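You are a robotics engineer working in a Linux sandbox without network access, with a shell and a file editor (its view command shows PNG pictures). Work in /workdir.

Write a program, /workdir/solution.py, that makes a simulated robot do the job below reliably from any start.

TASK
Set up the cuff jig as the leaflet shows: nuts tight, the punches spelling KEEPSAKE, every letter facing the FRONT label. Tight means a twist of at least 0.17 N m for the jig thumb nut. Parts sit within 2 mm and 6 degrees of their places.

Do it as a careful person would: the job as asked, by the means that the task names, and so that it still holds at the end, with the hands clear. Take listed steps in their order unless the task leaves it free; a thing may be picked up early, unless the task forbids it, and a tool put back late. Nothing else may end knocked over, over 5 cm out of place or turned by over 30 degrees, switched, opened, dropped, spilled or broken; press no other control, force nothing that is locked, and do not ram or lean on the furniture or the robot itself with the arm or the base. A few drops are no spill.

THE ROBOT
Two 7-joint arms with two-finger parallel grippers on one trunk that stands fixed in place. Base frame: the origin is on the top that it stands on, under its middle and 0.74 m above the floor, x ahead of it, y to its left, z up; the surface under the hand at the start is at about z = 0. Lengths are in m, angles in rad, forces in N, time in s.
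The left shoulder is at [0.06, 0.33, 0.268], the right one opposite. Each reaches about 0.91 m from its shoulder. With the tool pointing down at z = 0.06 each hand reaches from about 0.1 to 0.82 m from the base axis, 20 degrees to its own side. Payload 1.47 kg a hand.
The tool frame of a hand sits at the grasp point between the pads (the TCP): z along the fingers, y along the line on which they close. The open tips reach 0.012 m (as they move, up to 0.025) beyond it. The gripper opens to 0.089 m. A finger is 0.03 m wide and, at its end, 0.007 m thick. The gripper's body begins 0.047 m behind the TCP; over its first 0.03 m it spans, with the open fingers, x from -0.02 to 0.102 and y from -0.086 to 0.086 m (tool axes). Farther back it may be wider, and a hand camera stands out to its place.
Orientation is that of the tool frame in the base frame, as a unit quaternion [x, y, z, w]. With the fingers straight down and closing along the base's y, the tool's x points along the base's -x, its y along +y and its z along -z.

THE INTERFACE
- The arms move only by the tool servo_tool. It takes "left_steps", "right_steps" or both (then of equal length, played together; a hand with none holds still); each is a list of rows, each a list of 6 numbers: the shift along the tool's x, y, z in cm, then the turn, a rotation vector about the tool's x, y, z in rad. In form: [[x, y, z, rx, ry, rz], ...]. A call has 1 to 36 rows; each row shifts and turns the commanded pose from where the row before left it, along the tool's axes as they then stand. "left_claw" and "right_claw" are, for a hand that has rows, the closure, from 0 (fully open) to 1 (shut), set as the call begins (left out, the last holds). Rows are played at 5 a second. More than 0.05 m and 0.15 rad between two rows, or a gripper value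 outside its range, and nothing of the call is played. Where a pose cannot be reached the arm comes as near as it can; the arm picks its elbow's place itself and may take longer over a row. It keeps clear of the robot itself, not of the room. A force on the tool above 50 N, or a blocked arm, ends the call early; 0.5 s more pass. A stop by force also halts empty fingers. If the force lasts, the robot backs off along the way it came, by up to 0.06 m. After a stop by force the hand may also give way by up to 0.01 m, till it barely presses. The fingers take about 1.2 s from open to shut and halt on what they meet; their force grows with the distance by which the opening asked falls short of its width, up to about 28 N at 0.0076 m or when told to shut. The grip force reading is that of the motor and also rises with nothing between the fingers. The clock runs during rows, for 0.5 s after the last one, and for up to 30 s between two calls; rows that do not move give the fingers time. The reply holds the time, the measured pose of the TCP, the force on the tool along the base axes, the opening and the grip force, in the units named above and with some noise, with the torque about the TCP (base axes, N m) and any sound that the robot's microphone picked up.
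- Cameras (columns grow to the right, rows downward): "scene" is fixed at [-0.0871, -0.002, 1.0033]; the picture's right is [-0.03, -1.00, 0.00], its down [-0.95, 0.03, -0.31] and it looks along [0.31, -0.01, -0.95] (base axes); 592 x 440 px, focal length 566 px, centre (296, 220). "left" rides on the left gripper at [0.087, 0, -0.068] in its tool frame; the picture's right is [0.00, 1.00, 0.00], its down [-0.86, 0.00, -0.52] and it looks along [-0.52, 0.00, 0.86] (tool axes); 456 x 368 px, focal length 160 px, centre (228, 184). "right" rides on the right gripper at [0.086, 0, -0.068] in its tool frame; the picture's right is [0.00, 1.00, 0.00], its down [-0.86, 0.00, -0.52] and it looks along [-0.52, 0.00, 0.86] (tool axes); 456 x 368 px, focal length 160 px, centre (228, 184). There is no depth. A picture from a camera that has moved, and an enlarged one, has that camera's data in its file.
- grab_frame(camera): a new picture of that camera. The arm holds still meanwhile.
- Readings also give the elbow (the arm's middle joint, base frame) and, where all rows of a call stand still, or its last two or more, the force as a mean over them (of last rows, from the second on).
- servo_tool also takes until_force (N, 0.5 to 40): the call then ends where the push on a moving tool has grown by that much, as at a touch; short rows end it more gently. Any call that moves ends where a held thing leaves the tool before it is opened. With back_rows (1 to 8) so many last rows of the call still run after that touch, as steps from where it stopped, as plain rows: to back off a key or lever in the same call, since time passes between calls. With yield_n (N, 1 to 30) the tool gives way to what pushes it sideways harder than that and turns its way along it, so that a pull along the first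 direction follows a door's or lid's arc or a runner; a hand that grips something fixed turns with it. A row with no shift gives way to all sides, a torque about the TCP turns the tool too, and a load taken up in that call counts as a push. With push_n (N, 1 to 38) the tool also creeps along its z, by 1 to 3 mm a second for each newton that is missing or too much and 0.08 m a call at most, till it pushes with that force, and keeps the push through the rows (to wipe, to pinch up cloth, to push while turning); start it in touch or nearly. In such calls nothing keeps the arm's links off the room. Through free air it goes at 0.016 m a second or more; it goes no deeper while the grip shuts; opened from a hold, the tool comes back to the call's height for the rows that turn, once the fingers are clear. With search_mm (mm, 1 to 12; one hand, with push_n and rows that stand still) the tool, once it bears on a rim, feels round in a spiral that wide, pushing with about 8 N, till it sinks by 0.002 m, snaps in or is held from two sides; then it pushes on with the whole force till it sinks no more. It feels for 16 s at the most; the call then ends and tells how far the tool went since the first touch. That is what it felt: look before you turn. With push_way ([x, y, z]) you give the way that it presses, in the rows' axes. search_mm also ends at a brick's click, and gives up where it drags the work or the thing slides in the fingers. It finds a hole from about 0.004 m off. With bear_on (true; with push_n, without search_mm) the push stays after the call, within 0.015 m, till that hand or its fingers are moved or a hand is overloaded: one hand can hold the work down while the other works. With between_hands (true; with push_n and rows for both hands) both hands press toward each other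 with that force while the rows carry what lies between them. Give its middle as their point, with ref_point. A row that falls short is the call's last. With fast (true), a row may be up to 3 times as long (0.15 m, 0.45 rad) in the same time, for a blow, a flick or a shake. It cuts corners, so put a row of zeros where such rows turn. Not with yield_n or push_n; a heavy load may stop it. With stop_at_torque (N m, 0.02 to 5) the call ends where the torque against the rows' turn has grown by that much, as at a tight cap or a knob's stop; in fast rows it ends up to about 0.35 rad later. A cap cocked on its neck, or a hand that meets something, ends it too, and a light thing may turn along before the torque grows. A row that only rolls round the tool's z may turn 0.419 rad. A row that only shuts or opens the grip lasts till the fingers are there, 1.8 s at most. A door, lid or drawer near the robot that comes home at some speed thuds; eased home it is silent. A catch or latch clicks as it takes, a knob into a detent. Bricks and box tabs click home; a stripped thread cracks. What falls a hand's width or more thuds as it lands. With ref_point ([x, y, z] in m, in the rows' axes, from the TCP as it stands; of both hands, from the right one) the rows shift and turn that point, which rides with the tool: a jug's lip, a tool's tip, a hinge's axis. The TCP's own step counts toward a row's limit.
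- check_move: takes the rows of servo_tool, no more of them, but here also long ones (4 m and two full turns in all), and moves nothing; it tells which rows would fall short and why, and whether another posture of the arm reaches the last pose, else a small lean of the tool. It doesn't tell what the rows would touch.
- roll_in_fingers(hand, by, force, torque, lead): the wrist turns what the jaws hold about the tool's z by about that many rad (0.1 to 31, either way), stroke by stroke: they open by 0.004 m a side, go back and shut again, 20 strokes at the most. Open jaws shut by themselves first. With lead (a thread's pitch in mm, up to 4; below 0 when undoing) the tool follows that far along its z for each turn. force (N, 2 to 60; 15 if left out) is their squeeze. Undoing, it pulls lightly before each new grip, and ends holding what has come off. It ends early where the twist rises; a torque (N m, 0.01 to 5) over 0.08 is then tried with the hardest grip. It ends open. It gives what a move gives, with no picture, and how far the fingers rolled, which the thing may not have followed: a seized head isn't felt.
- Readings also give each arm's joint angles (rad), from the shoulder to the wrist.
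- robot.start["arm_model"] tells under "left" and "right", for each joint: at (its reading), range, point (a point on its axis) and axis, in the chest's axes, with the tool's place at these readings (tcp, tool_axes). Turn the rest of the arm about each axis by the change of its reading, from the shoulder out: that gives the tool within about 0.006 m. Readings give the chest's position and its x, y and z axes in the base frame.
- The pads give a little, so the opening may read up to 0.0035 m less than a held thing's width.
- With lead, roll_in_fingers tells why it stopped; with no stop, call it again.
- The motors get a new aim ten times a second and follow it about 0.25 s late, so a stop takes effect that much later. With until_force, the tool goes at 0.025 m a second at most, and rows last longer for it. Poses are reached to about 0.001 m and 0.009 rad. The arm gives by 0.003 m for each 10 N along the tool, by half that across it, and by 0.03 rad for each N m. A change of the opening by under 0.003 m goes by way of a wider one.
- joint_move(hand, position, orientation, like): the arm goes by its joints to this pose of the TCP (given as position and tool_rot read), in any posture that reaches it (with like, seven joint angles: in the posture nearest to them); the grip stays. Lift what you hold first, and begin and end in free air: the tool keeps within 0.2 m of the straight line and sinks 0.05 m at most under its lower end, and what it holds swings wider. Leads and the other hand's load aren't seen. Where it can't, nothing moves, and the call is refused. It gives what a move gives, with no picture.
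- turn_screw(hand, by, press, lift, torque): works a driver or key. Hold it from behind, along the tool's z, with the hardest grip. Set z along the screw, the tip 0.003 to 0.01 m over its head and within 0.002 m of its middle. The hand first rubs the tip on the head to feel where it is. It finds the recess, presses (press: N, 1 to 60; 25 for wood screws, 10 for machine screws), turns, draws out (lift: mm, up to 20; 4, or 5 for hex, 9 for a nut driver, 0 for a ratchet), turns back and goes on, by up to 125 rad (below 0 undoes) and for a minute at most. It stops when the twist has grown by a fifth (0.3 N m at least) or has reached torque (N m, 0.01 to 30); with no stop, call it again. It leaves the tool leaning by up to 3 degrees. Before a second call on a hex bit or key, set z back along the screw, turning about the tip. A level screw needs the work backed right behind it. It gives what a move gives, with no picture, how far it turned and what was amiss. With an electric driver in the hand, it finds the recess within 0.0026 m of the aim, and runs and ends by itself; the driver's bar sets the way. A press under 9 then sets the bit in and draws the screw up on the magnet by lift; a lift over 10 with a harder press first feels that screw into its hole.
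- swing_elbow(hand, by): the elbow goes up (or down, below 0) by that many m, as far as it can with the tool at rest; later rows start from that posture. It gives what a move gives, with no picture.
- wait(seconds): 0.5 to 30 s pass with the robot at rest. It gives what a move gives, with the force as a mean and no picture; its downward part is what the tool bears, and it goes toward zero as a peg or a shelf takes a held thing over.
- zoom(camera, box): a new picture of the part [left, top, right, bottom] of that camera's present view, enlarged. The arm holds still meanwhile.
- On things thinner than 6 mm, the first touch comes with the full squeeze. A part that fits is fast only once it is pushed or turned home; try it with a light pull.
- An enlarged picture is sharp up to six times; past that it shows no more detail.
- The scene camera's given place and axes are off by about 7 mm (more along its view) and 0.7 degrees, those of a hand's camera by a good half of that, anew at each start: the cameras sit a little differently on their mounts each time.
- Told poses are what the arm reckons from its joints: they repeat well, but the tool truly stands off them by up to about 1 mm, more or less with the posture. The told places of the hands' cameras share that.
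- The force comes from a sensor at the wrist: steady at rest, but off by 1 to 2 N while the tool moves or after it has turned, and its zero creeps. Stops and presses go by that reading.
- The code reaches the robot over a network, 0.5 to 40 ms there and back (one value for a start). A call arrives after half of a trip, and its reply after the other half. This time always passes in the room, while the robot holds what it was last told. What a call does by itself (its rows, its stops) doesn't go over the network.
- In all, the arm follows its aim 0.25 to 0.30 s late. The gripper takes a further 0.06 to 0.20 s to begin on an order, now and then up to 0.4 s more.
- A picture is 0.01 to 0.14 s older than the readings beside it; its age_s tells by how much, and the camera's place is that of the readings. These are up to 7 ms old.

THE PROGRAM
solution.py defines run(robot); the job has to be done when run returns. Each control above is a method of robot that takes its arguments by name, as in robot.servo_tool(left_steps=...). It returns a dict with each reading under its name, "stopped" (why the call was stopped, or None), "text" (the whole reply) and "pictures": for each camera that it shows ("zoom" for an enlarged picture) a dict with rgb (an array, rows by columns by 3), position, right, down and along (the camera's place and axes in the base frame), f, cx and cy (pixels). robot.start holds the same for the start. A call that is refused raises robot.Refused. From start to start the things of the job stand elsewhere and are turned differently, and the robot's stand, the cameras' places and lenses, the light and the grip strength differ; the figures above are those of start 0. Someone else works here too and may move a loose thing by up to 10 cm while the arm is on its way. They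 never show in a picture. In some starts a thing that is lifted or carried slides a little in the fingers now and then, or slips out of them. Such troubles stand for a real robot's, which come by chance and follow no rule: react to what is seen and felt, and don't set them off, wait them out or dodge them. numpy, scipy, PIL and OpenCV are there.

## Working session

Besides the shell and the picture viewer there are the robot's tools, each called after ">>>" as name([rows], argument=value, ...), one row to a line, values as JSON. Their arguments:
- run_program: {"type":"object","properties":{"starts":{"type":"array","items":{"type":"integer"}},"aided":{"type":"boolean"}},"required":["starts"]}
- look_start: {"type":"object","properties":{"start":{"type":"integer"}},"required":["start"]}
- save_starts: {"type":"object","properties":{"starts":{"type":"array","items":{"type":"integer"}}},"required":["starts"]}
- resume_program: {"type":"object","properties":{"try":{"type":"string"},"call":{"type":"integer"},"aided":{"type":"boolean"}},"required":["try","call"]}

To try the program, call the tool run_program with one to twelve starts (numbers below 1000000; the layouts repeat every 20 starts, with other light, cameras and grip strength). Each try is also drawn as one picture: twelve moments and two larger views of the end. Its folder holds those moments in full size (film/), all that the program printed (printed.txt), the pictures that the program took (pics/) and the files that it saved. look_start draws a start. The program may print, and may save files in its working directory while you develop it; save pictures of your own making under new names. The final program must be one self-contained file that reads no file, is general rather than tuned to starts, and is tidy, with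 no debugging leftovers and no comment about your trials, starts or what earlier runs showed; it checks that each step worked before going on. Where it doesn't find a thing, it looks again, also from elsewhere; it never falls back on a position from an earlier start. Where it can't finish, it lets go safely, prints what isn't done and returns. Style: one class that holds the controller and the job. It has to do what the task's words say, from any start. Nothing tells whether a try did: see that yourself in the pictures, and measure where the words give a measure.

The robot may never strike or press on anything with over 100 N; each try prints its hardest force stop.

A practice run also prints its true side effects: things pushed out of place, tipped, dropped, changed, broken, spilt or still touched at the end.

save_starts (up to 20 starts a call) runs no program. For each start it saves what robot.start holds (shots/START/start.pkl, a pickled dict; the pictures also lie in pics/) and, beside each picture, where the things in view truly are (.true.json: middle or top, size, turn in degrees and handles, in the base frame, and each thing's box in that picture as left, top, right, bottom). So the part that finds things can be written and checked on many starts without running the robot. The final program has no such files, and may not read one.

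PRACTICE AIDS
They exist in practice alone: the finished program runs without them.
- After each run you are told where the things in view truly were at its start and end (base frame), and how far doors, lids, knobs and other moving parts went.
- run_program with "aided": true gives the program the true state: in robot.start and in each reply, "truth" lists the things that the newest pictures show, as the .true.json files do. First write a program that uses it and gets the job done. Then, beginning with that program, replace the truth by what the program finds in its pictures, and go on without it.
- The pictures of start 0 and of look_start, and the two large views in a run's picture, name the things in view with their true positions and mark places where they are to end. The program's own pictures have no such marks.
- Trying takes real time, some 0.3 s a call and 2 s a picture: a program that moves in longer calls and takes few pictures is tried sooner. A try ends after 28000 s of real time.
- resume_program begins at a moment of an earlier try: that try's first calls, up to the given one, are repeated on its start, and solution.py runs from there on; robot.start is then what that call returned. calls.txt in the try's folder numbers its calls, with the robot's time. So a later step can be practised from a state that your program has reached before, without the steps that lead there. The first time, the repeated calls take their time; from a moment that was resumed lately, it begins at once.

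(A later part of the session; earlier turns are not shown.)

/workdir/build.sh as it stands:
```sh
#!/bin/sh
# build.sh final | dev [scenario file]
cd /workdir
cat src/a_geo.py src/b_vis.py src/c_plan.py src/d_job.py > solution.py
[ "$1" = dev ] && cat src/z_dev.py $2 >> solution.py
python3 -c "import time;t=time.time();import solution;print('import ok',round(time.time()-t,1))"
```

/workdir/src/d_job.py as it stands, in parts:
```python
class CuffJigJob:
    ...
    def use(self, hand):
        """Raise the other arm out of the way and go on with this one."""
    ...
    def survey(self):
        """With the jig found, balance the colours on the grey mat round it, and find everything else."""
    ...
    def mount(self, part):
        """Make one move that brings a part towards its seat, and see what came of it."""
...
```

>>> run_program(starts=[140,141,142,143,144,145,146,147,148,149])

```text
start 140: the program ran to its end; ended at 1178 s after 480 calls; force stops 0; side effects: none; picture: runs/042_start140/film.png
truly, at the start (base frame, m): copper cuff blank middle [0.335, -0.12, 0.021], turned -90.0 degrees; blue guide bar middle [0.315, -0.356, 0.018], turned -71.0 degrees; cuff punch middle [0.26, 0.113, 0.047], turned -90.0 degrees; cuff punch middle [0.2, 0.147, 0.047], turned -90.0 degrees; cuff punch middle [0.26, 0.045, 0.047], turned -90.0 degrees; cuff punch middle [0.2, 0.079, 0.047], turned -90.0 degrees; cuff punch middle [0.26, 0.147, 0.047], turned -90.0 degrees; cuff punch middle [0.2, 0.113, 0.047], turned -90.0 degrees; cuff punch middle [0.2, 0.045, 0.047], turned -90.0 degrees; cuff punch middle [0.26, 0.079, 0.047], turned -90.0 degrees; jig thumb nut middle [0.235, -0.29, 0.015], turned -90.0 degrees; jig thumb nut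 middle [0.235, -0.355, 0.015], turned -90.0 degrees; cuff jig leaflet middle [0.542, -0.069, 0.133], turned -89.0 degrees; grey work board middle [0.275, -0.12, 0.015], turned -90.0 degrees; cuff jig middle [0.2, -0.12, 0.042], turned -90.0 degrees
truly, at the end (base frame, m): blue guide bar middle [0.201, -0.12, 0.052], turned -91.0 degrees; cuff punch middle [0.2, -0.155, 0.072], turned -91.0 degrees; cuff punch middle [0.2, -0.169, 0.072], turned -91.0 degrees; cuff punch middle [0.201, -0.085, 0.072], turned -91.0 degrees; cuff punch middle [0.201, -0.113, 0.072], turned -90.0 degrees; cuff punch middle [0.2, -0.127, 0.072], turned -91.0 degrees; cuff punch middle [0.201, -0.141, 0.072], turned -90.0 degrees; cuff punch middle [0.201, -0.071, 0.072], turned -91.0 degrees; cuff punch middle [0.201, -0.099, 0.072], turned -91.0 degrees; jig thumb nut middle [0.202, -0.028, 0.069], turned 101.0 degrees; jig thumb nut middle [0.2, -0.212, 0.069], turned -101.0 degrees; cuff jig middle [0.201, -0.12, 0.042], turned -91.0 degrees; grey work board middle [0.275, -0.12, 0.015], turned -90.0 degrees; cuff jig leaflet middle [0.542, -0.069, 0.133], turned -89.0 degrees

start 141: the program ran to its end; ended at 1172 s after 509 calls; force stops 0; side effects: none; picture: runs/042_start141/film.png
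truly, at the start (base frame, m): copper cuff blank middle [0.335, -0.07, 0.021], turned -90.0 degrees; blue guide bar middle [0.39, -0.25, 0.026], turned -90.0 degrees; cuff punch middle [0.26, 0.163, 0.047], turned -90.0 degrees; cuff punch middle [0.2, 0.197, 0.047], turned -90.0 degrees; cuff punch middle [0.26, 0.095, 0.047], turned -90.0 degrees; cuff punch middle [0.2, 0.129, 0.047], turned -90.0 degrees; cuff punch middle [0.26, 0.197, 0.047], turned -90.0 degrees; cuff punch middle [0.2, 0.163, 0.047], turned -90.0 degrees; cuff punch middle [0.2, 0.095, 0.047], turned -90.0 degrees; cuff punch middle [0.26, 0.129, 0.047], turned -90.0 degrees; jig thumb nut middle [0.235, -0.24, 0.015], turned -90.0 degrees; jig thumb nut middle [0.235, -0.305, 0.015], turned -90.0 degrees; cuff jig leaflet middle [0.539, -0.059, 0.133], turned -89.0 degrees; grey work board middle [0.275, -0.07, 0.015], turned -90.0 degrees; cuff jig middle [0.2, -0.07, 0.042], turned -90.0 degrees
truly, at the end (base frame, m): copper cuff blank middle [0.2, -0.07, 0.036], turned -90.0 degrees; blue guide bar middle [0.2, -0.07, 0.052], turned -90.0 degrees; cuff punch middle [0.2, -0.105, 0.072], turned -90.0 degrees; cuff punch middle [0.2, -0.119, 0.072], turned -90.0 degrees; cuff punch middle [0.2, -0.035, 0.072], turned -91.0 degrees; cuff punch middle [0.2, -0.063, 0.072], turned -90.0 degrees; cuff punch middle [0.2, -0.077, 0.072], turned -90.0 degrees; cuff punch middle [0.199, -0.091, 0.072], turned -90.0 degrees; cuff punch middle [0.2, -0.021, 0.072], turned -90.0 degrees; cuff punch middle [0.2, -0.049, 0.072], turned -90.0 degrees; jig thumb nut middle [0.199, -0.162, 0.069], turned 5.0 degrees; jig thumb nut middle [0.2, 0.022, 0.069], turned -23.0 degrees; cuff jig middle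 [0.2, -0.07, 0.042], turned -90.0 degrees; grey work board middle [0.275, -0.07, 0.015], turned -90.0 degrees; cuff jig leaflet middle [0.539, -0.059, 0.133], turned -89.0 degrees

start 142: the program ran to its end; ended at 1292 s after 527 calls; force stops 0; side effects: none; picture: runs/042_start142/film.png
truly, at the start (base frame, m): copper cuff blank middle [0.335, -0.12, 0.021], turned -90.0 degrees; blue guide bar middle [0.352, -0.399, 0.018], turned -90.0 degrees; cuff punch middle [0.26, 0.113, 0.047], turned -90.0 degrees; cuff punch middle [0.2, 0.147, 0.047], turned -90.0 degrees; cuff punch middle [0.26, 0.045, 0.047], turned -90.0 degrees; cuff punch middle [0.2, 0.079, 0.047], turned -90.0 degrees; cuff punch middle [0.26, 0.147, 0.047], turned -90.0 degrees; cuff punch middle [0.2, 0.113, 0.047], turned -90.0 degrees; cuff punch middle [0.2, 0.045, 0.047], turned -90.0 degrees; cuff punch middle [0.26, 0.079, 0.047], turned -90.0 degrees; jig thumb nut middle [0.221, -0.291, 0.015], turned -64.0 degrees; jig thumb nut middle [0.235, -0.355, 0.015], turned -90.0 degrees; cuff jig leaflet middle [0.536, -0.105, 0.133], turned -91.0 degrees; grey work board middle [0.275, -0.12, 0.015], turned -90.0 degrees; cuff jig middle [0.2, -0.12, 0.042], turned -90.0 degrees
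truly, at the end (base frame, m): copper cuff blank middle [0.201, -0.12, 0.036], turned -90.0 degrees; blue guide bar middle [0.2, -0.12, 0.052], turned -90.0 degrees; cuff punch middle [0.201, -0.155, 0.072], turned -90.0 degrees; cuff punch middle [0.201, -0.169, 0.072], turned -90.0 degrees; cuff punch middle [0.201, -0.085, 0.072], turned -90.0 degrees; cuff punch middle [0.201, -0.113, 0.072], turned -90.0 degrees; cuff punch middle [0.201, -0.127, 0.072], turned -90.0 degrees; cuff punch middle [0.201, -0.141, 0.072], turned -90.0 degrees; cuff punch middle [0.201, -0.071, 0.072], turned -89.0 degrees; cuff punch middle [0.2, -0.099, 0.072], turned -90.0 degrees; jig thumb nut middle [0.201, -0.028, 0.069], turned 141.0 degrees; jig thumb nut middle [0.2, -0.212, 0.069], turned -58.0 degrees; cuff jig middle [0.201, -0.12, 0.042], turned -90.0 degrees; grey work board middle [0.275, -0.12, 0.015], turned -90.0 degrees; cuff jig leaflet middle [0.536, -0.105, 0.133], turned -91.0 degrees

start 143: the program ran to its end; ended at 1622 s after 734 calls; force stops 0; side effects: none; picture: runs/042_start143/film.png
truly, at the start (base frame, m): copper cuff blank middle [0.335, -0.12, 0.021], turned -90.0 degrees; blue guide bar middle [0.438, -0.333, 0.01], turned -89.0 degrees; cuff punch middle [0.26, 0.113, 0.047], turned -90.0 degrees; cuff punch middle [0.2, 0.147, 0.047], turned -90.0 degrees; cuff punch middle [0.26, 0.045, 0.047], turned -90.0 degrees; cuff punch middle [0.2, 0.079, 0.047], turned -90.0 degrees; cuff punch middle [0.26, 0.147, 0.047], turned -90.0 degrees; cuff punch middle [0.2, 0.113, 0.047], turned -90.0 degrees; cuff punch middle [0.2, 0.045, 0.047], turned -90.0 degrees; cuff punch middle [0.26, 0.079, 0.047], turned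 -90.0 degrees; jig thumb nut middle [0.232, -0.266, 0.015], turned -105.0 degrees; jig thumb nut middle [0.218, -0.345, 0.015], turned 103.0 degrees; cuff jig leaflet middle [0.546, -0.118, 0.133], turned -89.0 degrees; grey work board middle [0.275, -0.12, 0.015], turned -90.0 degrees; cuff jig middle [0.2, -0.12, 0.042], turned -90.0 degrees
truly, at the end (base frame, m): copper cuff blank middle [0.2, -0.12, 0.036], turned -90.0 degrees; blue guide bar middle [0.2, -0.12, 0.052], turned 90.0 degrees; cuff punch middle [0.2, -0.155, 0.072], turned -90.0 degrees; cuff punch middle [0.2, -0.169, 0.072], turned -89.0 degrees; cuff punch middle [0.2, -0.085, 0.072], turned -90.0 degrees; cuff punch middle [0.2, -0.113, 0.072], turned -90.0 degrees; cuff punch middle [0.2, -0.127, 0.072], turned -90.0 degrees; cuff punch middle [0.2, -0.141, 0.072], turned -90.0 degrees; cuff punch middle [0.2, -0.071, 0.072], turned -89.0 degrees; cuff punch middle [0.2, -0.099, 0.072], turned -90.0 degrees; jig thumb nut middle [0.2, -0.028, 0.069], turned 71.0 degrees; jig thumb nut middle [0.2, -0.212, 0.069], turned 112.0 degrees; cuff jig middle [0.2, -0.12, 0.042], turned -90.0 degrees; grey work board middle [0.275, -0.12, 0.015], turned -90.0 degrees; cuff jig leaflet middle [0.546, -0.118, 0.133], turned -89.0 degrees

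start 144: the program ran to its end; ended at 1267 s after 534 calls; force stops 0; side effects: none; picture: runs/042_start144/film.png
truly, at the start (base frame, m): copper cuff blank middle [0.335, -0.12, 0.021], turned -90.0 degrees; blue guide bar middle [0.313, -0.315, 0.018], turned -76.0 degrees; cuff punch middle [0.26, 0.113, 0.047], turned -90.0 degrees; cuff punch middle [0.2, 0.147, 0.047], turned -90.0 degrees; cuff punch middle [0.26, 0.045, 0.047], turned -90.0 degrees; cuff punch middle [0.2, 0.079, 0.047], turned -90.0 degrees; cuff punch middle [0.26, 0.147, 0.047], turned -90.0 degrees; cuff punch middle [0.2, 0.113, 0.047], turned -90.0 degrees; cuff punch middle [0.2, 0.045, 0.047], turned -90.0 degrees; cuff punch middle [0.26, 0.079, 0.047], turned -90.0 degrees; jig thumb nut middle [0.235, -0.29, 0.015], turned -90.0 degrees; jig thumb nut middle [0.235, -0.355, 0.015], turned -90.0 degrees; cuff jig leaflet middle [0.537, -0.082, 0.133], turned -91.0 degrees; grey work board middle [0.275, -0.12, 0.015], turned -90.0 degrees; cuff jig middle [0.2, -0.12, 0.042], turned -90.0 degrees
truly, at the end (base frame, m): copper cuff blank middle [0.2, -0.12, 0.036], turned -90.0 degrees; blue guide bar middle [0.199, -0.12, 0.052], turned -90.0 degrees; cuff punch middle [0.199, -0.154, 0.072], turned -90.0 degrees; cuff punch middle [0.199, -0.169, 0.072], turned -90.0 degrees; cuff punch middle [0.199, -0.085, 0.072], turned -90.0 degrees; cuff punch middle [0.199, -0.113, 0.072], turned -90.0 degrees; cuff punch middle [0.199, -0.127, 0.072], turned -90.0 degrees; cuff punch middle [0.199, -0.14, 0.072], turned -90.0 degrees; cuff punch middle [0.199, -0.07, 0.072], turned -89.0 degrees; cuff punch middle [0.199, -0.098, 0.072], turned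 -90.0 degrees; jig thumb nut middle [0.2, -0.212, 0.069], turned -98.0 degrees; jig thumb nut middle [0.199, -0.028, 0.069], turned 79.0 degrees; cuff jig middle [0.2, -0.12, 0.042], turned -90.0 degrees; grey work board middle [0.275, -0.12, 0.015], turned -90.0 degrees; cuff jig leaflet middle [0.537, -0.082, 0.133], turned -91.0 degrees

start 145: the program ran to its end; ended at 1152 s after 480 calls; force stops 0; side effects: none; picture: runs/042_start145/film.png
truly, at the start (base frame, m): copper cuff blank middle [0.335, -0.07, 0.021], turned -90.0 degrees; blue guide bar middle [0.355, -0.317, 0.022], turned -68.0 degrees; cuff punch middle [0.26, 0.163, 0.047], turned -90.0 degrees; cuff punch middle [0.2, 0.197, 0.047], turned -90.0 degrees; cuff punch middle [0.26, 0.095, 0.047], turned -90.0 degrees; cuff punch middle [0.2, 0.129, 0.047], turned -90.0 degrees; cuff punch middle [0.26, 0.197, 0.047], turned -90.0 degrees; cuff punch middle [0.2, 0.163, 0.047], turned -90.0 degrees; cuff punch middle [0.2, 0.095, 0.047], turned -90.0 degrees; cuff punch middle [0.26, 0.129, 0.047], turned -90.0 degrees; jig thumb nut middle [0.248, -0.212, 0.015], turned 152.0 degrees; jig thumb nut middle [0.235, -0.305, 0.015], turned -90.0 degrees; cuff jig leaflet middle [0.548, -0.033, 0.133], turned -91.0 degrees; grey work board middle [0.275, -0.07, 0.015], turned -90.0 degrees; cuff jig middle [0.2, -0.07, 0.042], turned -90.0 degrees
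truly, at the end (base frame, m): blue guide bar middle [0.199, -0.071, 0.052], turned 90.0 degrees; cuff punch middle [0.199, -0.106, 0.072], turned -90.0 degrees; cuff punch middle [0.199, -0.12, 0.072], turned -90.0 degrees; cuff punch middle [0.199, -0.036, 0.072], turned -90.0 degrees; cuff punch middle [0.199, -0.063, 0.072], turned -90.0 degrees; cuff punch middle [0.199, -0.078, 0.072], turned -90.0 degrees; cuff punch middle [0.199, -0.092, 0.072], turned -90.0 degrees; cuff punch middle [0.199, -0.021, 0.072], turned -89.0 degrees; cuff punch middle [0.199, -0.05, 0.072], turned -90.0 degrees; jig thumb nut middle [0.2, 0.022, 0.069], turned -21.0 degrees; jig thumb nut middle [0.2, -0.162, 0.069], turned -71.0 degrees; cuff jig middle [0.2, -0.07, 0.042], turned -90.0 degrees; grey work board middle [0.275, -0.07, 0.015], turned -90.0 degrees; cuff jig leaflet middle [0.548, -0.033, 0.133], turned -91.0 degrees

start 146: the program ran to its end; ended at 1108 s after 525 calls; force stops 0; side effects: none; picture: runs/042_start146/film.png
truly, at the start (base frame, m): copper cuff blank middle [0.335, -0.12, 0.021], turned -90.0 degrees; blue guide bar middle [0.394, -0.346, 0.026], turned 101.0 degrees; cuff punch middle [0.26, 0.113, 0.047], turned -90.0 degrees; cuff punch middle [0.2, 0.147, 0.047], turned -90.0 degrees; cuff punch middle [0.26, 0.045, 0.047], turned -90.0 degrees; cuff punch middle [0.2, 0.079, 0.047], turned -90.0 degrees; cuff punch middle [0.26, 0.147, 0.047], turned -90.0 degrees; cuff punch middle [0.2, 0.113, 0.047], turned -90.0 degrees; cuff punch middle [0.2, 0.045, 0.047], turned -90.0 degrees; cuff punch middle [0.26, 0.079, 0.047], turned -90.0 degrees; jig thumb nut middle [0.235, -0.29, 0.015], turned -90.0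 degrees; jig thumb nut middle [0.235, -0.355, 0.015], turned -90.0 degrees; cuff jig leaflet middle [0.542, -0.12, 0.133], turned -90.0 degrees; grey work board middle [0.275, -0.12, 0.015], turned -90.0 degrees; cuff jig middle [0.2, -0.12, 0.042], turned -90.0 degrees
truly, at the end (base frame, m): copper cuff blank middle [0.342, 0.097, 0.009], turned 89.0 degrees; blue guide bar middle [0.394, -0.346, 0.026], turned 101.0 degrees; cuff punch middle [0.26, 0.113, 0.047], turned -90.0 degrees; cuff punch middle [0.2, 0.147, 0.047], turned -90.0 degrees; cuff punch middle [0.26, 0.045, 0.047], turned -90.0 degrees; cuff punch middle [0.2, 0.079, 0.047], turned -90.0 degrees; cuff punch middle [0.26, 0.147, 0.047], turned -90.0 degrees; cuff punch middle [0.2, 0.113, 0.047], turned -90.0 degrees; cuff punch middle [0.2, 0.045, 0.047], turned -90.0 degrees; cuff punch middle [0.26, 0.079, 0.047], turned -90.0 degrees; jig thumb nut middle [0.235, -0.29, 0.015], turned -90.0 degrees; grey work board middle [0.275, -0.12, 0.015], turned -90.0 degrees; cuff jig leaflet middle [0.542, -0.12, 0.133], turned -90.0 degrees; cuff jig middle [0.2, -0.12, 0.042], turned -90.0 degrees
Stopped: too many tries with the blank. Not done: mount blank, mount guide bar, mount left nut, mount right nut, tighten left nut, tighten right nut, mount punch 1 (K), mount punch 2 (E), mount punch 3 (E), mount punch 4 (P), mount punch 5 (S), mount punch 6 (A), mount punch 7 (K), mount punch 8 (E)

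start 147: the program ran to its end; ended at 1216 s after 507 calls; force stops 0; side effects: none; picture: runs/042_start147/film.png
truly, at the start (base frame, m): copper cuff blank middle [0.335, -0.12, 0.021], turned -90.0 degrees; blue guide bar middle [0.38, -0.408, 0.018], turned -2.0 degrees; cuff punch middle [0.26, 0.113, 0.047], turned -90.0 degrees; cuff punch middle [0.2, 0.147, 0.047], turned -90.0 degrees; cuff punch middle [0.26, 0.045, 0.047], turned -90.0 degrees; cuff punch middle [0.2, 0.079, 0.047], turned -90.0 degrees; cuff punch middle [0.26, 0.147, 0.047], turned -90.0 degrees; cuff punch middle [0.2, 0.113, 0.047], turned -90.0 degrees; cuff punch middle [0.2, 0.045, 0.047], turned -90.0 degrees; cuff punch middle [0.26, 0.079, 0.047], turned -90.0 degrees; jig thumb nut middle [0.245, -0.257, 0.015], turned -178.0 degrees; jig thumb nut middle [0.235, -0.355, 0.015], turned -90.0 degrees; cuff jig leaflet middle [0.543, -0.13, 0.133], turned -92.0 degrees; grey work board middle [0.275, -0.12, 0.015], turned -90.0 degrees; cuff jig middle [0.2, -0.12, 0.042], turned -90.0 degrees
truly, at the end (base frame, m): copper cuff blank middle [0.2, -0.121, 0.036], turned -90.0 degrees; blue guide bar middle [0.2, -0.121, 0.052], turned 90.0 degrees; cuff punch middle [0.2, -0.155, 0.072], turned -90.0 degrees; cuff punch middle [0.199, -0.17, 0.072], turned -90.0 degrees; cuff punch middle [0.2, -0.086, 0.072], turned -90.0 degrees; cuff punch middle [0.199, -0.114, 0.072], turned -90.0 degrees; cuff punch middle [0.2, -0.127, 0.072], turned -90.0 degrees; cuff punch middle [0.2, -0.141, 0.072], turned -90.0 degrees; cuff punch middle [0.2, -0.071, 0.072], turned -90.0 degrees; cuff punch middle [0.199, -0.1, 0.072], turned -90.0 degrees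; jig thumb nut middle [0.199, -0.028, 0.069], turned 5.0 degrees; jig thumb nut middle [0.2, -0.212, 0.069], turned -55.0 degrees; cuff jig middle [0.2, -0.12, 0.042], turned -90.0 degrees; grey work board middle [0.275, -0.12, 0.015], turned -90.0 degrees; cuff jig leaflet middle [0.543, -0.13, 0.133], turned -92.0 degrees

start 148: the program ran to its end; ended at 1217 s after 500 calls; force stops 0; side effects: none; picture: runs/042_start148/film.png
truly, at the start (base frame, m): copper cuff blank middle [0.385, -0.12, 0.021], turned -90.0 degrees; blue guide bar middle [0.396, -0.401, 0.022], turned -113.0 degrees; cuff punch middle [0.31, 0.113, 0.047], turned -90.0 degrees; cuff punch middle [0.25, 0.147, 0.047], turned -90.0 degrees; cuff punch middle [0.31, 0.045, 0.047], turned -90.0 degrees; cuff punch middle [0.25, 0.079, 0.047], turned -90.0 degrees; cuff punch middle [0.31, 0.147, 0.047], turned -90.0 degrees; cuff punch middle [0.25, 0.113, 0.047], turned -90.0 degrees; cuff punch middle [0.25, 0.045, 0.047], turned -90.0 degrees; cuff punch middle [0.31, 0.079, 0.047], turned -90.0 degrees; jig thumb nut middle [0.302, -0.26, 0.015], turned 143.0 degrees; jig thumb nut middle [0.29, -0.329, 0.015], turned 168.0 degrees; cuff jig leaflet middle [0.6, -0.107, 0.133], turned -90.0 degrees; grey work board middle [0.325, -0.12, 0.015], turned -90.0 degrees; cuff jig middle [0.25, -0.12, 0.042], turned -90.0 degrees
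truly, at the end (base frame, m): copper cuff blank middle [0.25, -0.121, 0.036], turned -90.0 degrees; blue guide bar middle [0.25, -0.12, 0.052], turned 90.0 degrees; cuff punch middle [0.25, -0.156, 0.072], turned -90.0 degrees; cuff punch middle [0.25, -0.17, 0.072], turned -90.0 degrees; cuff punch middle [0.25, -0.086, 0.072], turned -90.0 degrees; cuff punch middle [0.25, -0.114, 0.072], turned -90.0 degrees; cuff punch middle [0.25, -0.128, 0.072], turned -90.0 degrees; cuff punch middle [0.25, -0.142, 0.072], turned -90.0 degrees; cuff punch middle [0.25, -0.072, 0.072], turned -91.0 degrees; cuff punch middle [0.25, -0.1, 0.072], turned -90.0 degrees; jig thumb nut middle [0.25, -0.212, 0.069], turned -169.0 degrees; jig thumb nut middle [0.25, -0.028, 0.069], turned 121.0 degrees; cuff jig middle [0.25, -0.12, 0.042], turned -90.0 degrees; grey work board middle [0.325, -0.12, 0.015], turned -90.0 degrees; cuff jig leaflet middle [0.6, -0.107, 0.133], turned -90.0 degrees

start 149: the program ran to its end; ended at 1097 s after 460 calls; force stops 0; side effects: none; picture: runs/042_start149/film.png
truly, at the start (base frame, m): copper cuff blank middle [0.335, -0.12, 0.021], turned -90.0 degrees; blue guide bar middle [0.315, -0.414, 0.018], turned 8.0 degrees; cuff punch middle [0.26, 0.113, 0.047], turned -90.0 degrees; cuff punch middle [0.2, 0.147, 0.047], turned -90.0 degrees; cuff punch middle [0.26, 0.045, 0.047], turned -90.0 degrees; cuff punch middle [0.2, 0.079, 0.047], turned -90.0 degrees; cuff punch middle [0.26, 0.147, 0.047], turned -90.0 degrees; cuff punch middle [0.2, 0.113, 0.047], turned -90.0 degrees; cuff punch middle [0.2, 0.045, 0.047], turned -90.0 degrees; cuff punch middle [0.26, 0.079, 0.047], turned -90.0 degrees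; jig thumb nut middle [0.235, -0.29, 0.015], turned -90.0 degrees; jig thumb nut middle [0.218, -0.351, 0.015], turned 128.0 degrees; cuff jig leaflet middle [0.54, -0.117, 0.133], turned -91.0 degrees; grey work board middle [0.275, -0.12, 0.015], turned -90.0 degrees; cuff jig middle [0.2, -0.12, 0.042], turned -90.0 degrees
truly, at the end (base frame, m): copper cuff blank middle [0.2, -0.119, 0.036], turned -90.0 degrees; blue guide bar middle [0.2, -0.119, 0.052], turned -90.0 degrees; cuff punch middle [0.2, -0.154, 0.072], turned -90.0 degrees; cuff punch middle [0.2, -0.169, 0.072], turned -90.0 degrees; cuff punch middle [0.2, -0.084, 0.072], turned -90.0 degrees; cuff punch middle [0.2, -0.113, 0.072], turned -89.0 degrees; cuff punch middle [0.2, -0.127, 0.072], turned -90.0 degrees; cuff punch middle [0.2, -0.141, 0.072], turned -90.0 degrees; cuff punch middle [0.2, -0.07, 0.072], turned -89.0 degrees; cuff punch middle [0.2, -0.099, 0.072], turned -90.0 degrees; jig thumb nut middle [0.2, -0.028, 0.069], turned 156.0 degrees; jig thumb nut middle [0.2, -0.212, 0.069], turned 136.0 degrees; cuff jig middle [0.2, -0.12, 0.042], turned -90.0 degrees; grey work board middle [0.275, -0.12, 0.015], turned -90.0 degrees; cuff jig leaflet middle [0.54, -0.117, 0.133], turned -91.0 degrees
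```

View /workdir/runs/042_start146/film.png

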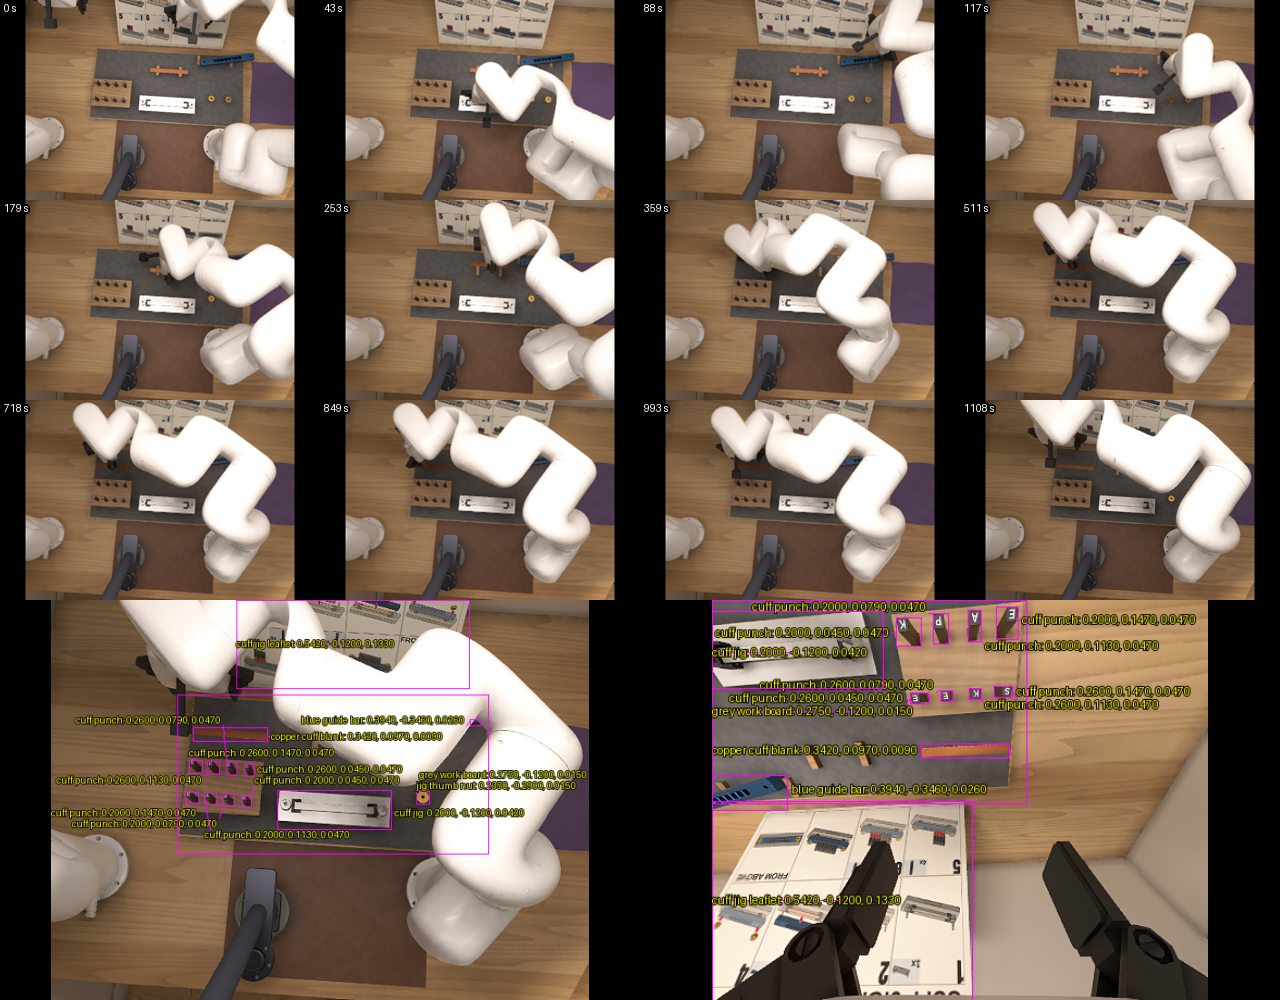

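```bash
cd /workdir && ls runs/042_start146 && sed -n 40,130p runs/042_start146/calls.txt | cut -c1-150; cat src/z_dev.py | cut -c1-220; cat mkres.py | cut -c1-200
```

```text
calls.txt
film
film.png
pics
printed.txt
solution.py
40 75.8 s servo_tool
41 81.2 s joint_move
42 81.3 s zoom
43 84.4 s joint_move
44 84.5 s zoom
45 87.6 s joint_move
46 87.7 s zoom
47 91.0 s servo_tool
48 96.7 s joint_move
49 96.7 s zoom
50 100.1 s joint_move
51 100.1 s zoom
52 103.6 s joint_move
53 103.6 s zoom
54 110.7 s joint_move
55 110.8 s zoom
56 113.9 s joint_move
57 114.0 s zoom
58 117.1 s joint_move
59 117.1 s zoom
60 124.3 s joint_move
61 124.4 s zoom
62 127.5 s joint_move
63 127.6 s zoom
64 130.7 s joint_move
65 130.7 s zoom
66 133.8 s joint_move
67 133.8 s zoom
68 138.5 s joint_move
69 138.6 s zoom
70 141.2 s joint_move
71 141.3 s zoom
72 144.4 s joint_move
73 144.5 s zoom
74 147.6 s joint_move
75 147.6 s zoom
76 154.4 s joint_move
77 154.4 s zoom
78 157.6 s joint_move
79 157.6 s zoom
80 160.7 s joint_move
81 160.8 s zoom
82 168.4 s joint_move
83 168.4 s zoom
84 171.6 s joint_move
85 171.6 s zoom
86 174.8 s joint_move
87 174.8 s zoom
88 179.0 s joint_move
89 180.8 s servo_tool
90 181.6 s servo_tool
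91 181.6 s zoom
92 181.6 s zoom
93 182.8 s servo_tool
94 184.6 s servo_tool
95 186.6 s servo_tool
96 187.7 s servo_tool
97 188.9 s servo_tool
98 190.7 s servo_tool
99 191.5 s servo_tool
100 195.6 s joint_move
101 195.6 s zoom
102 198.8 s joint_move
103 198.9 s zoom
104 202.0 s joint_move
105 202.1 s zoom
106 210.6 s joint_move
107 210.7 s zoom
108 213.8 s joint_move
109 213.9 s zoom
110 217.0 s joint_move
111 217.1 s zoom
112 221.6 s joint_move
113 223.2 s servo_tool
114 223.9 s servo_tool
115 224.0 s zoom
116 224.0 s zoom
117 225.3 s servo_tool
118 227.2 s servo_tool
119 229.4 s servo_tool
120 230.8 s servo_tool
121 231.9 s servo_tool
122 233.7 s servo_tool
123 234.5 s servo_tool
124 238.6 s joint_move
125 238.7 s zoom
126 241.9 s joint_move
127 241.9 s zoom
128 245.1 s joint_move
129 245.1 s zoom
130 253.4 s joint_move


# ================= development harness =================
import pickle, time, traceback, zlib
np.set_printoptions(precision=1, suppress=True, linewidth=200)
LOG = None
def six(T): return np.r_[T[:3, 3], turn_of(T)]
def ypr(T):
    return np.r_[T[:3, 3], Rotation.from_matrix((T @ frame(turn=[0, 180, 0]))[:3, :3]).as_euler('ZYX', degrees=True)]
def log(*a):
    print(*a, file=LOG, flush=True)
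class Recorder:
    def __init__(s, robot):
        s.r, s.start, s.Refused, s.n, s.truth = robot, robot.start, robot.Refused, 0, []
        s.f = open('rec.pkl', 'wb'); pickle.dump(robot.start, s.f)
    def __getattr__(s, name):
        def call(**kw):
            s.n += 1
            try: out = getattr(s.r, name)(**kw)
            except s.Refused as e:
                pickle.dump((name, kw, str(e)), s.f); log('   ', s.n, name, 'REFUSED', e, np.round(kw.get('position', 0), 3).tolist()); raise
            pickle.dump((name, kw, out), s.f); s.f.flush()
            if name != 'zoom':
                h = kw.get('hand') or [k for k in kw if k.endswith('_steps')][0][:-6]
                T = frame(1000 * np.array(out[h + '_position']), Rotation.from_quat(out[h + '_tool_rot']).as_rotvec(degrees=True))
                extra = {k: v for k, v in out.items() if k[:4] not in ('left', 'righ', 'ches', 'text', 'trut', 'pict', 'stop', 't')}
                log('     .', s.n, name[:5], h[0], 't', out['t'], ypr(T), 'w', round(1000 * out[h + '_gripper_width'], 1), 'F', out[h + '_force'], *(['T', out[h + '_torque'], 'q', out[h + '_joint angles']] if name[:4] ==
            else: s.truth = out.get('truth') or []; log('     .', s.n, 'zoom')
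            return out
        return call
NAMES = dict(steel='cuff jig', copper='copper cuff blank', blue='blue guide bar', brass='jig thumb nut', dark='cuff punch', wood='')
def err(job, shape, pose):
    c = [t for t in job.robot.truth if t['name'] == NAMES[shape.colour]]
    if not c or pose is None: return ''
    t = min(c, key=lambda t: norm(np.array(t['centre']) * 1000 - pose[:3, 3]))
    return 'ERR %s tilt %s/%.1f' % (pose[:3, 3] - np.array(t['centre']) * 1000 + UP * 33.5 * (shape is JIG), t['tilt'], np.degrees(np.arccos(min(1, pose[2, 2]))))
_fit = fit
QS = []
def fit(*a, **k):
    out = _fit(*a, **k); QS.append(round(float(out[1]), 2)); return out
_ce, _rp = chamfer_evidence, read_punch
def chamfer_evidence(*a):
    out = _ce(*a); QS.insert(0, ('chamfer', float(out))); return out
def read_punch(*a):
    out = _rp(*a); QS.insert(0, out[0]); return out
def show(v):
    if isinstance(v, np.ndarray): return six(v) if v.shape == (4, 4) else v if v.size < 8 else '..'
    if isinstance(v, Record): return v.name if hasattr(v, 'name') else ('grasp', six(v.grasp), v.base and v.base.name, six(v.place)) if hasattr(v, 'grasp') else '.'
    if isinstance(v, (list, tuple)): return '[%d]' % len(v)
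    return v
def hook(name):
    f = getattr(CuffJigJob, name)
    def g(self, *a, **k):
        big = name in ('mount', 'tighten', 'survey', 'locate', 'review')
        if name in ('mount', 'tighten'): pickle.dump(snapshot(self), open('snap_%d.pkl' % self.robot.n, 'wb'))
        if big: log('>>', name, *[show(v) for v in a[:1]], 'call', self.robot.n)
        del QS[:]; t = time.process_time()
        old = a[1].grasp if name == 'sight' else None
        out = f(self, *a, **k)
        more = ''
        if name in ('recognise', 'track', 'illegible'): more = err(self, a[0].shape, out)
        if name == 'sight': more = 'slid %s %s' % (six(inv(old) @ a[1].grasp @ inv(old)) * 0 + np.r_[inv(out[0])[:3, 3] - inv(old)[:3, 3], turn_of(inv(out[0]) @ old)], err(self, a[0].shape, self.tool @ inv(out[0])))
        if name == 'calibrate': more = '%s %s' % (self.mounts[self.hand][:3, 3] - MOUNT[:3, 3], err(self, JIG, self.jig.pose))
        if name == 'read_rack': more = [p.letter for p in self.punches if p.pose is not None]
        if name == 'seated': more = six(inv(a[0].base.pose @ a[0].seat) @ a[0].pose)
        if name == 'settle': more = np.r_[self.tool[:3, 3] - a[0][:3, 3], turn_of(self.tool @ inv(a[0]))]
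        if not big: log('  ', name, *[show(v) for v in a[:1] if name != 'settle'], '->', show(out), QS[:14] or '', more, 'cpu %.1f' % (time.process_time() - t))
        del QS[:]
        return out
    g.__name__ = name
    setattr(CuffJigJob, name, g)
def snapshot(job):
    return dict(hand=job.hand, mounts=job.mounts, grey=job.grey, floor=job.floor, wall=job.wall,
                maps=zlib.compress(pickle.dumps((np.uint16(job.ground.round()), np.uint8(job.room > 0)))),
                things=[(t.pose, t.mounted, t.tight) for t in [job.jig, job.rack, *job.parts]])
def restore(job, s):
    job.hand, job.mounts, job.grey, job.floor = s['hand'], s['mounts'], s['grey'], s['floor']
    job.wall = s.get('wall', np.inf)
    g, r = pickle.loads(zlib.decompress(s['maps'])); job.ground = np.float32(g); job.room = cv2.distanceTransform(r, cv2.DIST_L2, 3)
    for t, v in zip([job.jig, job.rack, *job.parts], s['things']): t.pose, t.mounted, t.tight = v
for _n in 'mount tighten survey locate review recognise track sight calibrate read_rack seated glimpsed settle plan pick carry put lower screw find_front drag plan_drag lay_down illegible'.split():
    if hasattr(CuffJigJob, _n): hook(_n)
def scenario(job):
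    job.run()
def run(robot):
    global LOG
    LOG = open('log.txt', 'w')
    for h in ('left', 'right'):
        if h not in robot.start.setdefault('pictures', {}): robot.start['pictures'][h] = robot.grab_frame(camera=h)['pictures'][h]
    job = CuffJigJob(Recorder(robot))
    try: scenario(job)
    except Exception: log(traceback.format_exc()); print(traceback.format_exc()[-600:])
    log('END', job.state['t'], [(p.name, p.mounted) for p in job.parts if not p.mounted], [n.tight for n in job.nuts])
import sys,base64,os
run,n,code=sys.argv[1:4]
b=base64.b64encode(open(f'runs/{run}/snap_{n}.pkl','rb').read())
open('src/s_res.py','w').write(f"import base64\ndef P(*v): return frame(v[:3], v[3:])\ndef scenario(job):\n    restore(job, pickle.loads(base64.b64decode({b!r})))\n"+''.join('    '+l+'\n' for l in cod
os.system('./build.sh dev src/s_res.py')
```

```bash
cd /workdir && cat > src/s_blank.py <<'E'
def scenario(job):
    job.use("right"); job.survey()
    for _ in range(9):
        if not job.blank.mounted: job.mount(job.blank)
E
./build.sh dev src/s_blank.py
```

```text
import ok 1.2
```

>>> run_program(starts=[146], aided=true)

```text
start 146: the program ran to its end; ended at 548 s after 307 calls; force stops 0; side effects: none; picture: runs/043_start146/film.png
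truly, at the start (base frame, m): copper cuff blank middle [0.335, -0.12, 0.021], turned -90.0 degrees; blue guide bar middle [0.394, -0.346, 0.026], turned 101.0 degrees; cuff punch middle [0.26, 0.113, 0.047], turned -90.0 degrees; cuff punch middle [0.2, 0.147, 0.047], turned -90.0 degrees; cuff punch middle [0.26, 0.045, 0.047], turned -90.0 degrees; cuff punch middle [0.2, 0.079, 0.047], turned -90.0 degrees; cuff punch middle [0.26, 0.147, 0.047], turned -90.0 degrees; cuff punch middle [0.2, 0.113, 0.047], turned -90.0 degrees; cuff punch middle [0.2, 0.045, 0.047], turned -90.0 degrees; cuff punch middle [0.26, 0.079, 0.047], turned -90.0 degrees; jig thumb nut middle [0.235, -0.29, 0.015], turned -90.0 degrees; jig thumb nut middle [0.235, -0.355, 0.015], turned -90.0 degrees; cuff jig leaflet middle [0.542, -0.12, 0.133], turned -90.0 degrees; grey work board middle [0.275, -0.12, 0.015], turned -90.0 degrees; cuff jig middle [0.2, -0.12, 0.042], turned -90.0 degrees
truly, at the end (base frame, m): copper cuff blank middle [0.201, -0.121, 0.036], turned -90.0 degrees; blue guide bar middle [0.394, -0.346, 0.026], turned 101.0 degrees; cuff punch middle [0.26, 0.113, 0.047], turned -90.0 degrees; cuff punch middle [0.2, 0.147, 0.047], turned -90.0 degrees; cuff punch middle [0.26, 0.045, 0.047], turned -90.0 degrees; cuff punch middle [0.2, 0.079, 0.047], turned -90.0 degrees; cuff punch middle [0.26, 0.147, 0.047], turned -90.0 degrees; cuff punch middle [0.2, 0.113, 0.047], turned -90.0 degrees; cuff punch middle [0.2, 0.045, 0.047], turned -90.0 degrees; cuff punch middle [0.26, 0.079, 0.047], turned -90.0 degrees; jig thumb nut middle [0.235, -0.29, 0.015], turned -90.0 degrees; jig thumb nut middle [0.235, -0.355, 0.015], turned -90.0 degrees; cuff jig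 middle [0.2, -0.12, 0.042], turned -90.0 degrees; grey work board middle [0.275, -0.12, 0.015], turned -90.0 degrees; cuff jig leaflet middle [0.542, -0.12, 0.133], turned -90.0 degrees
```

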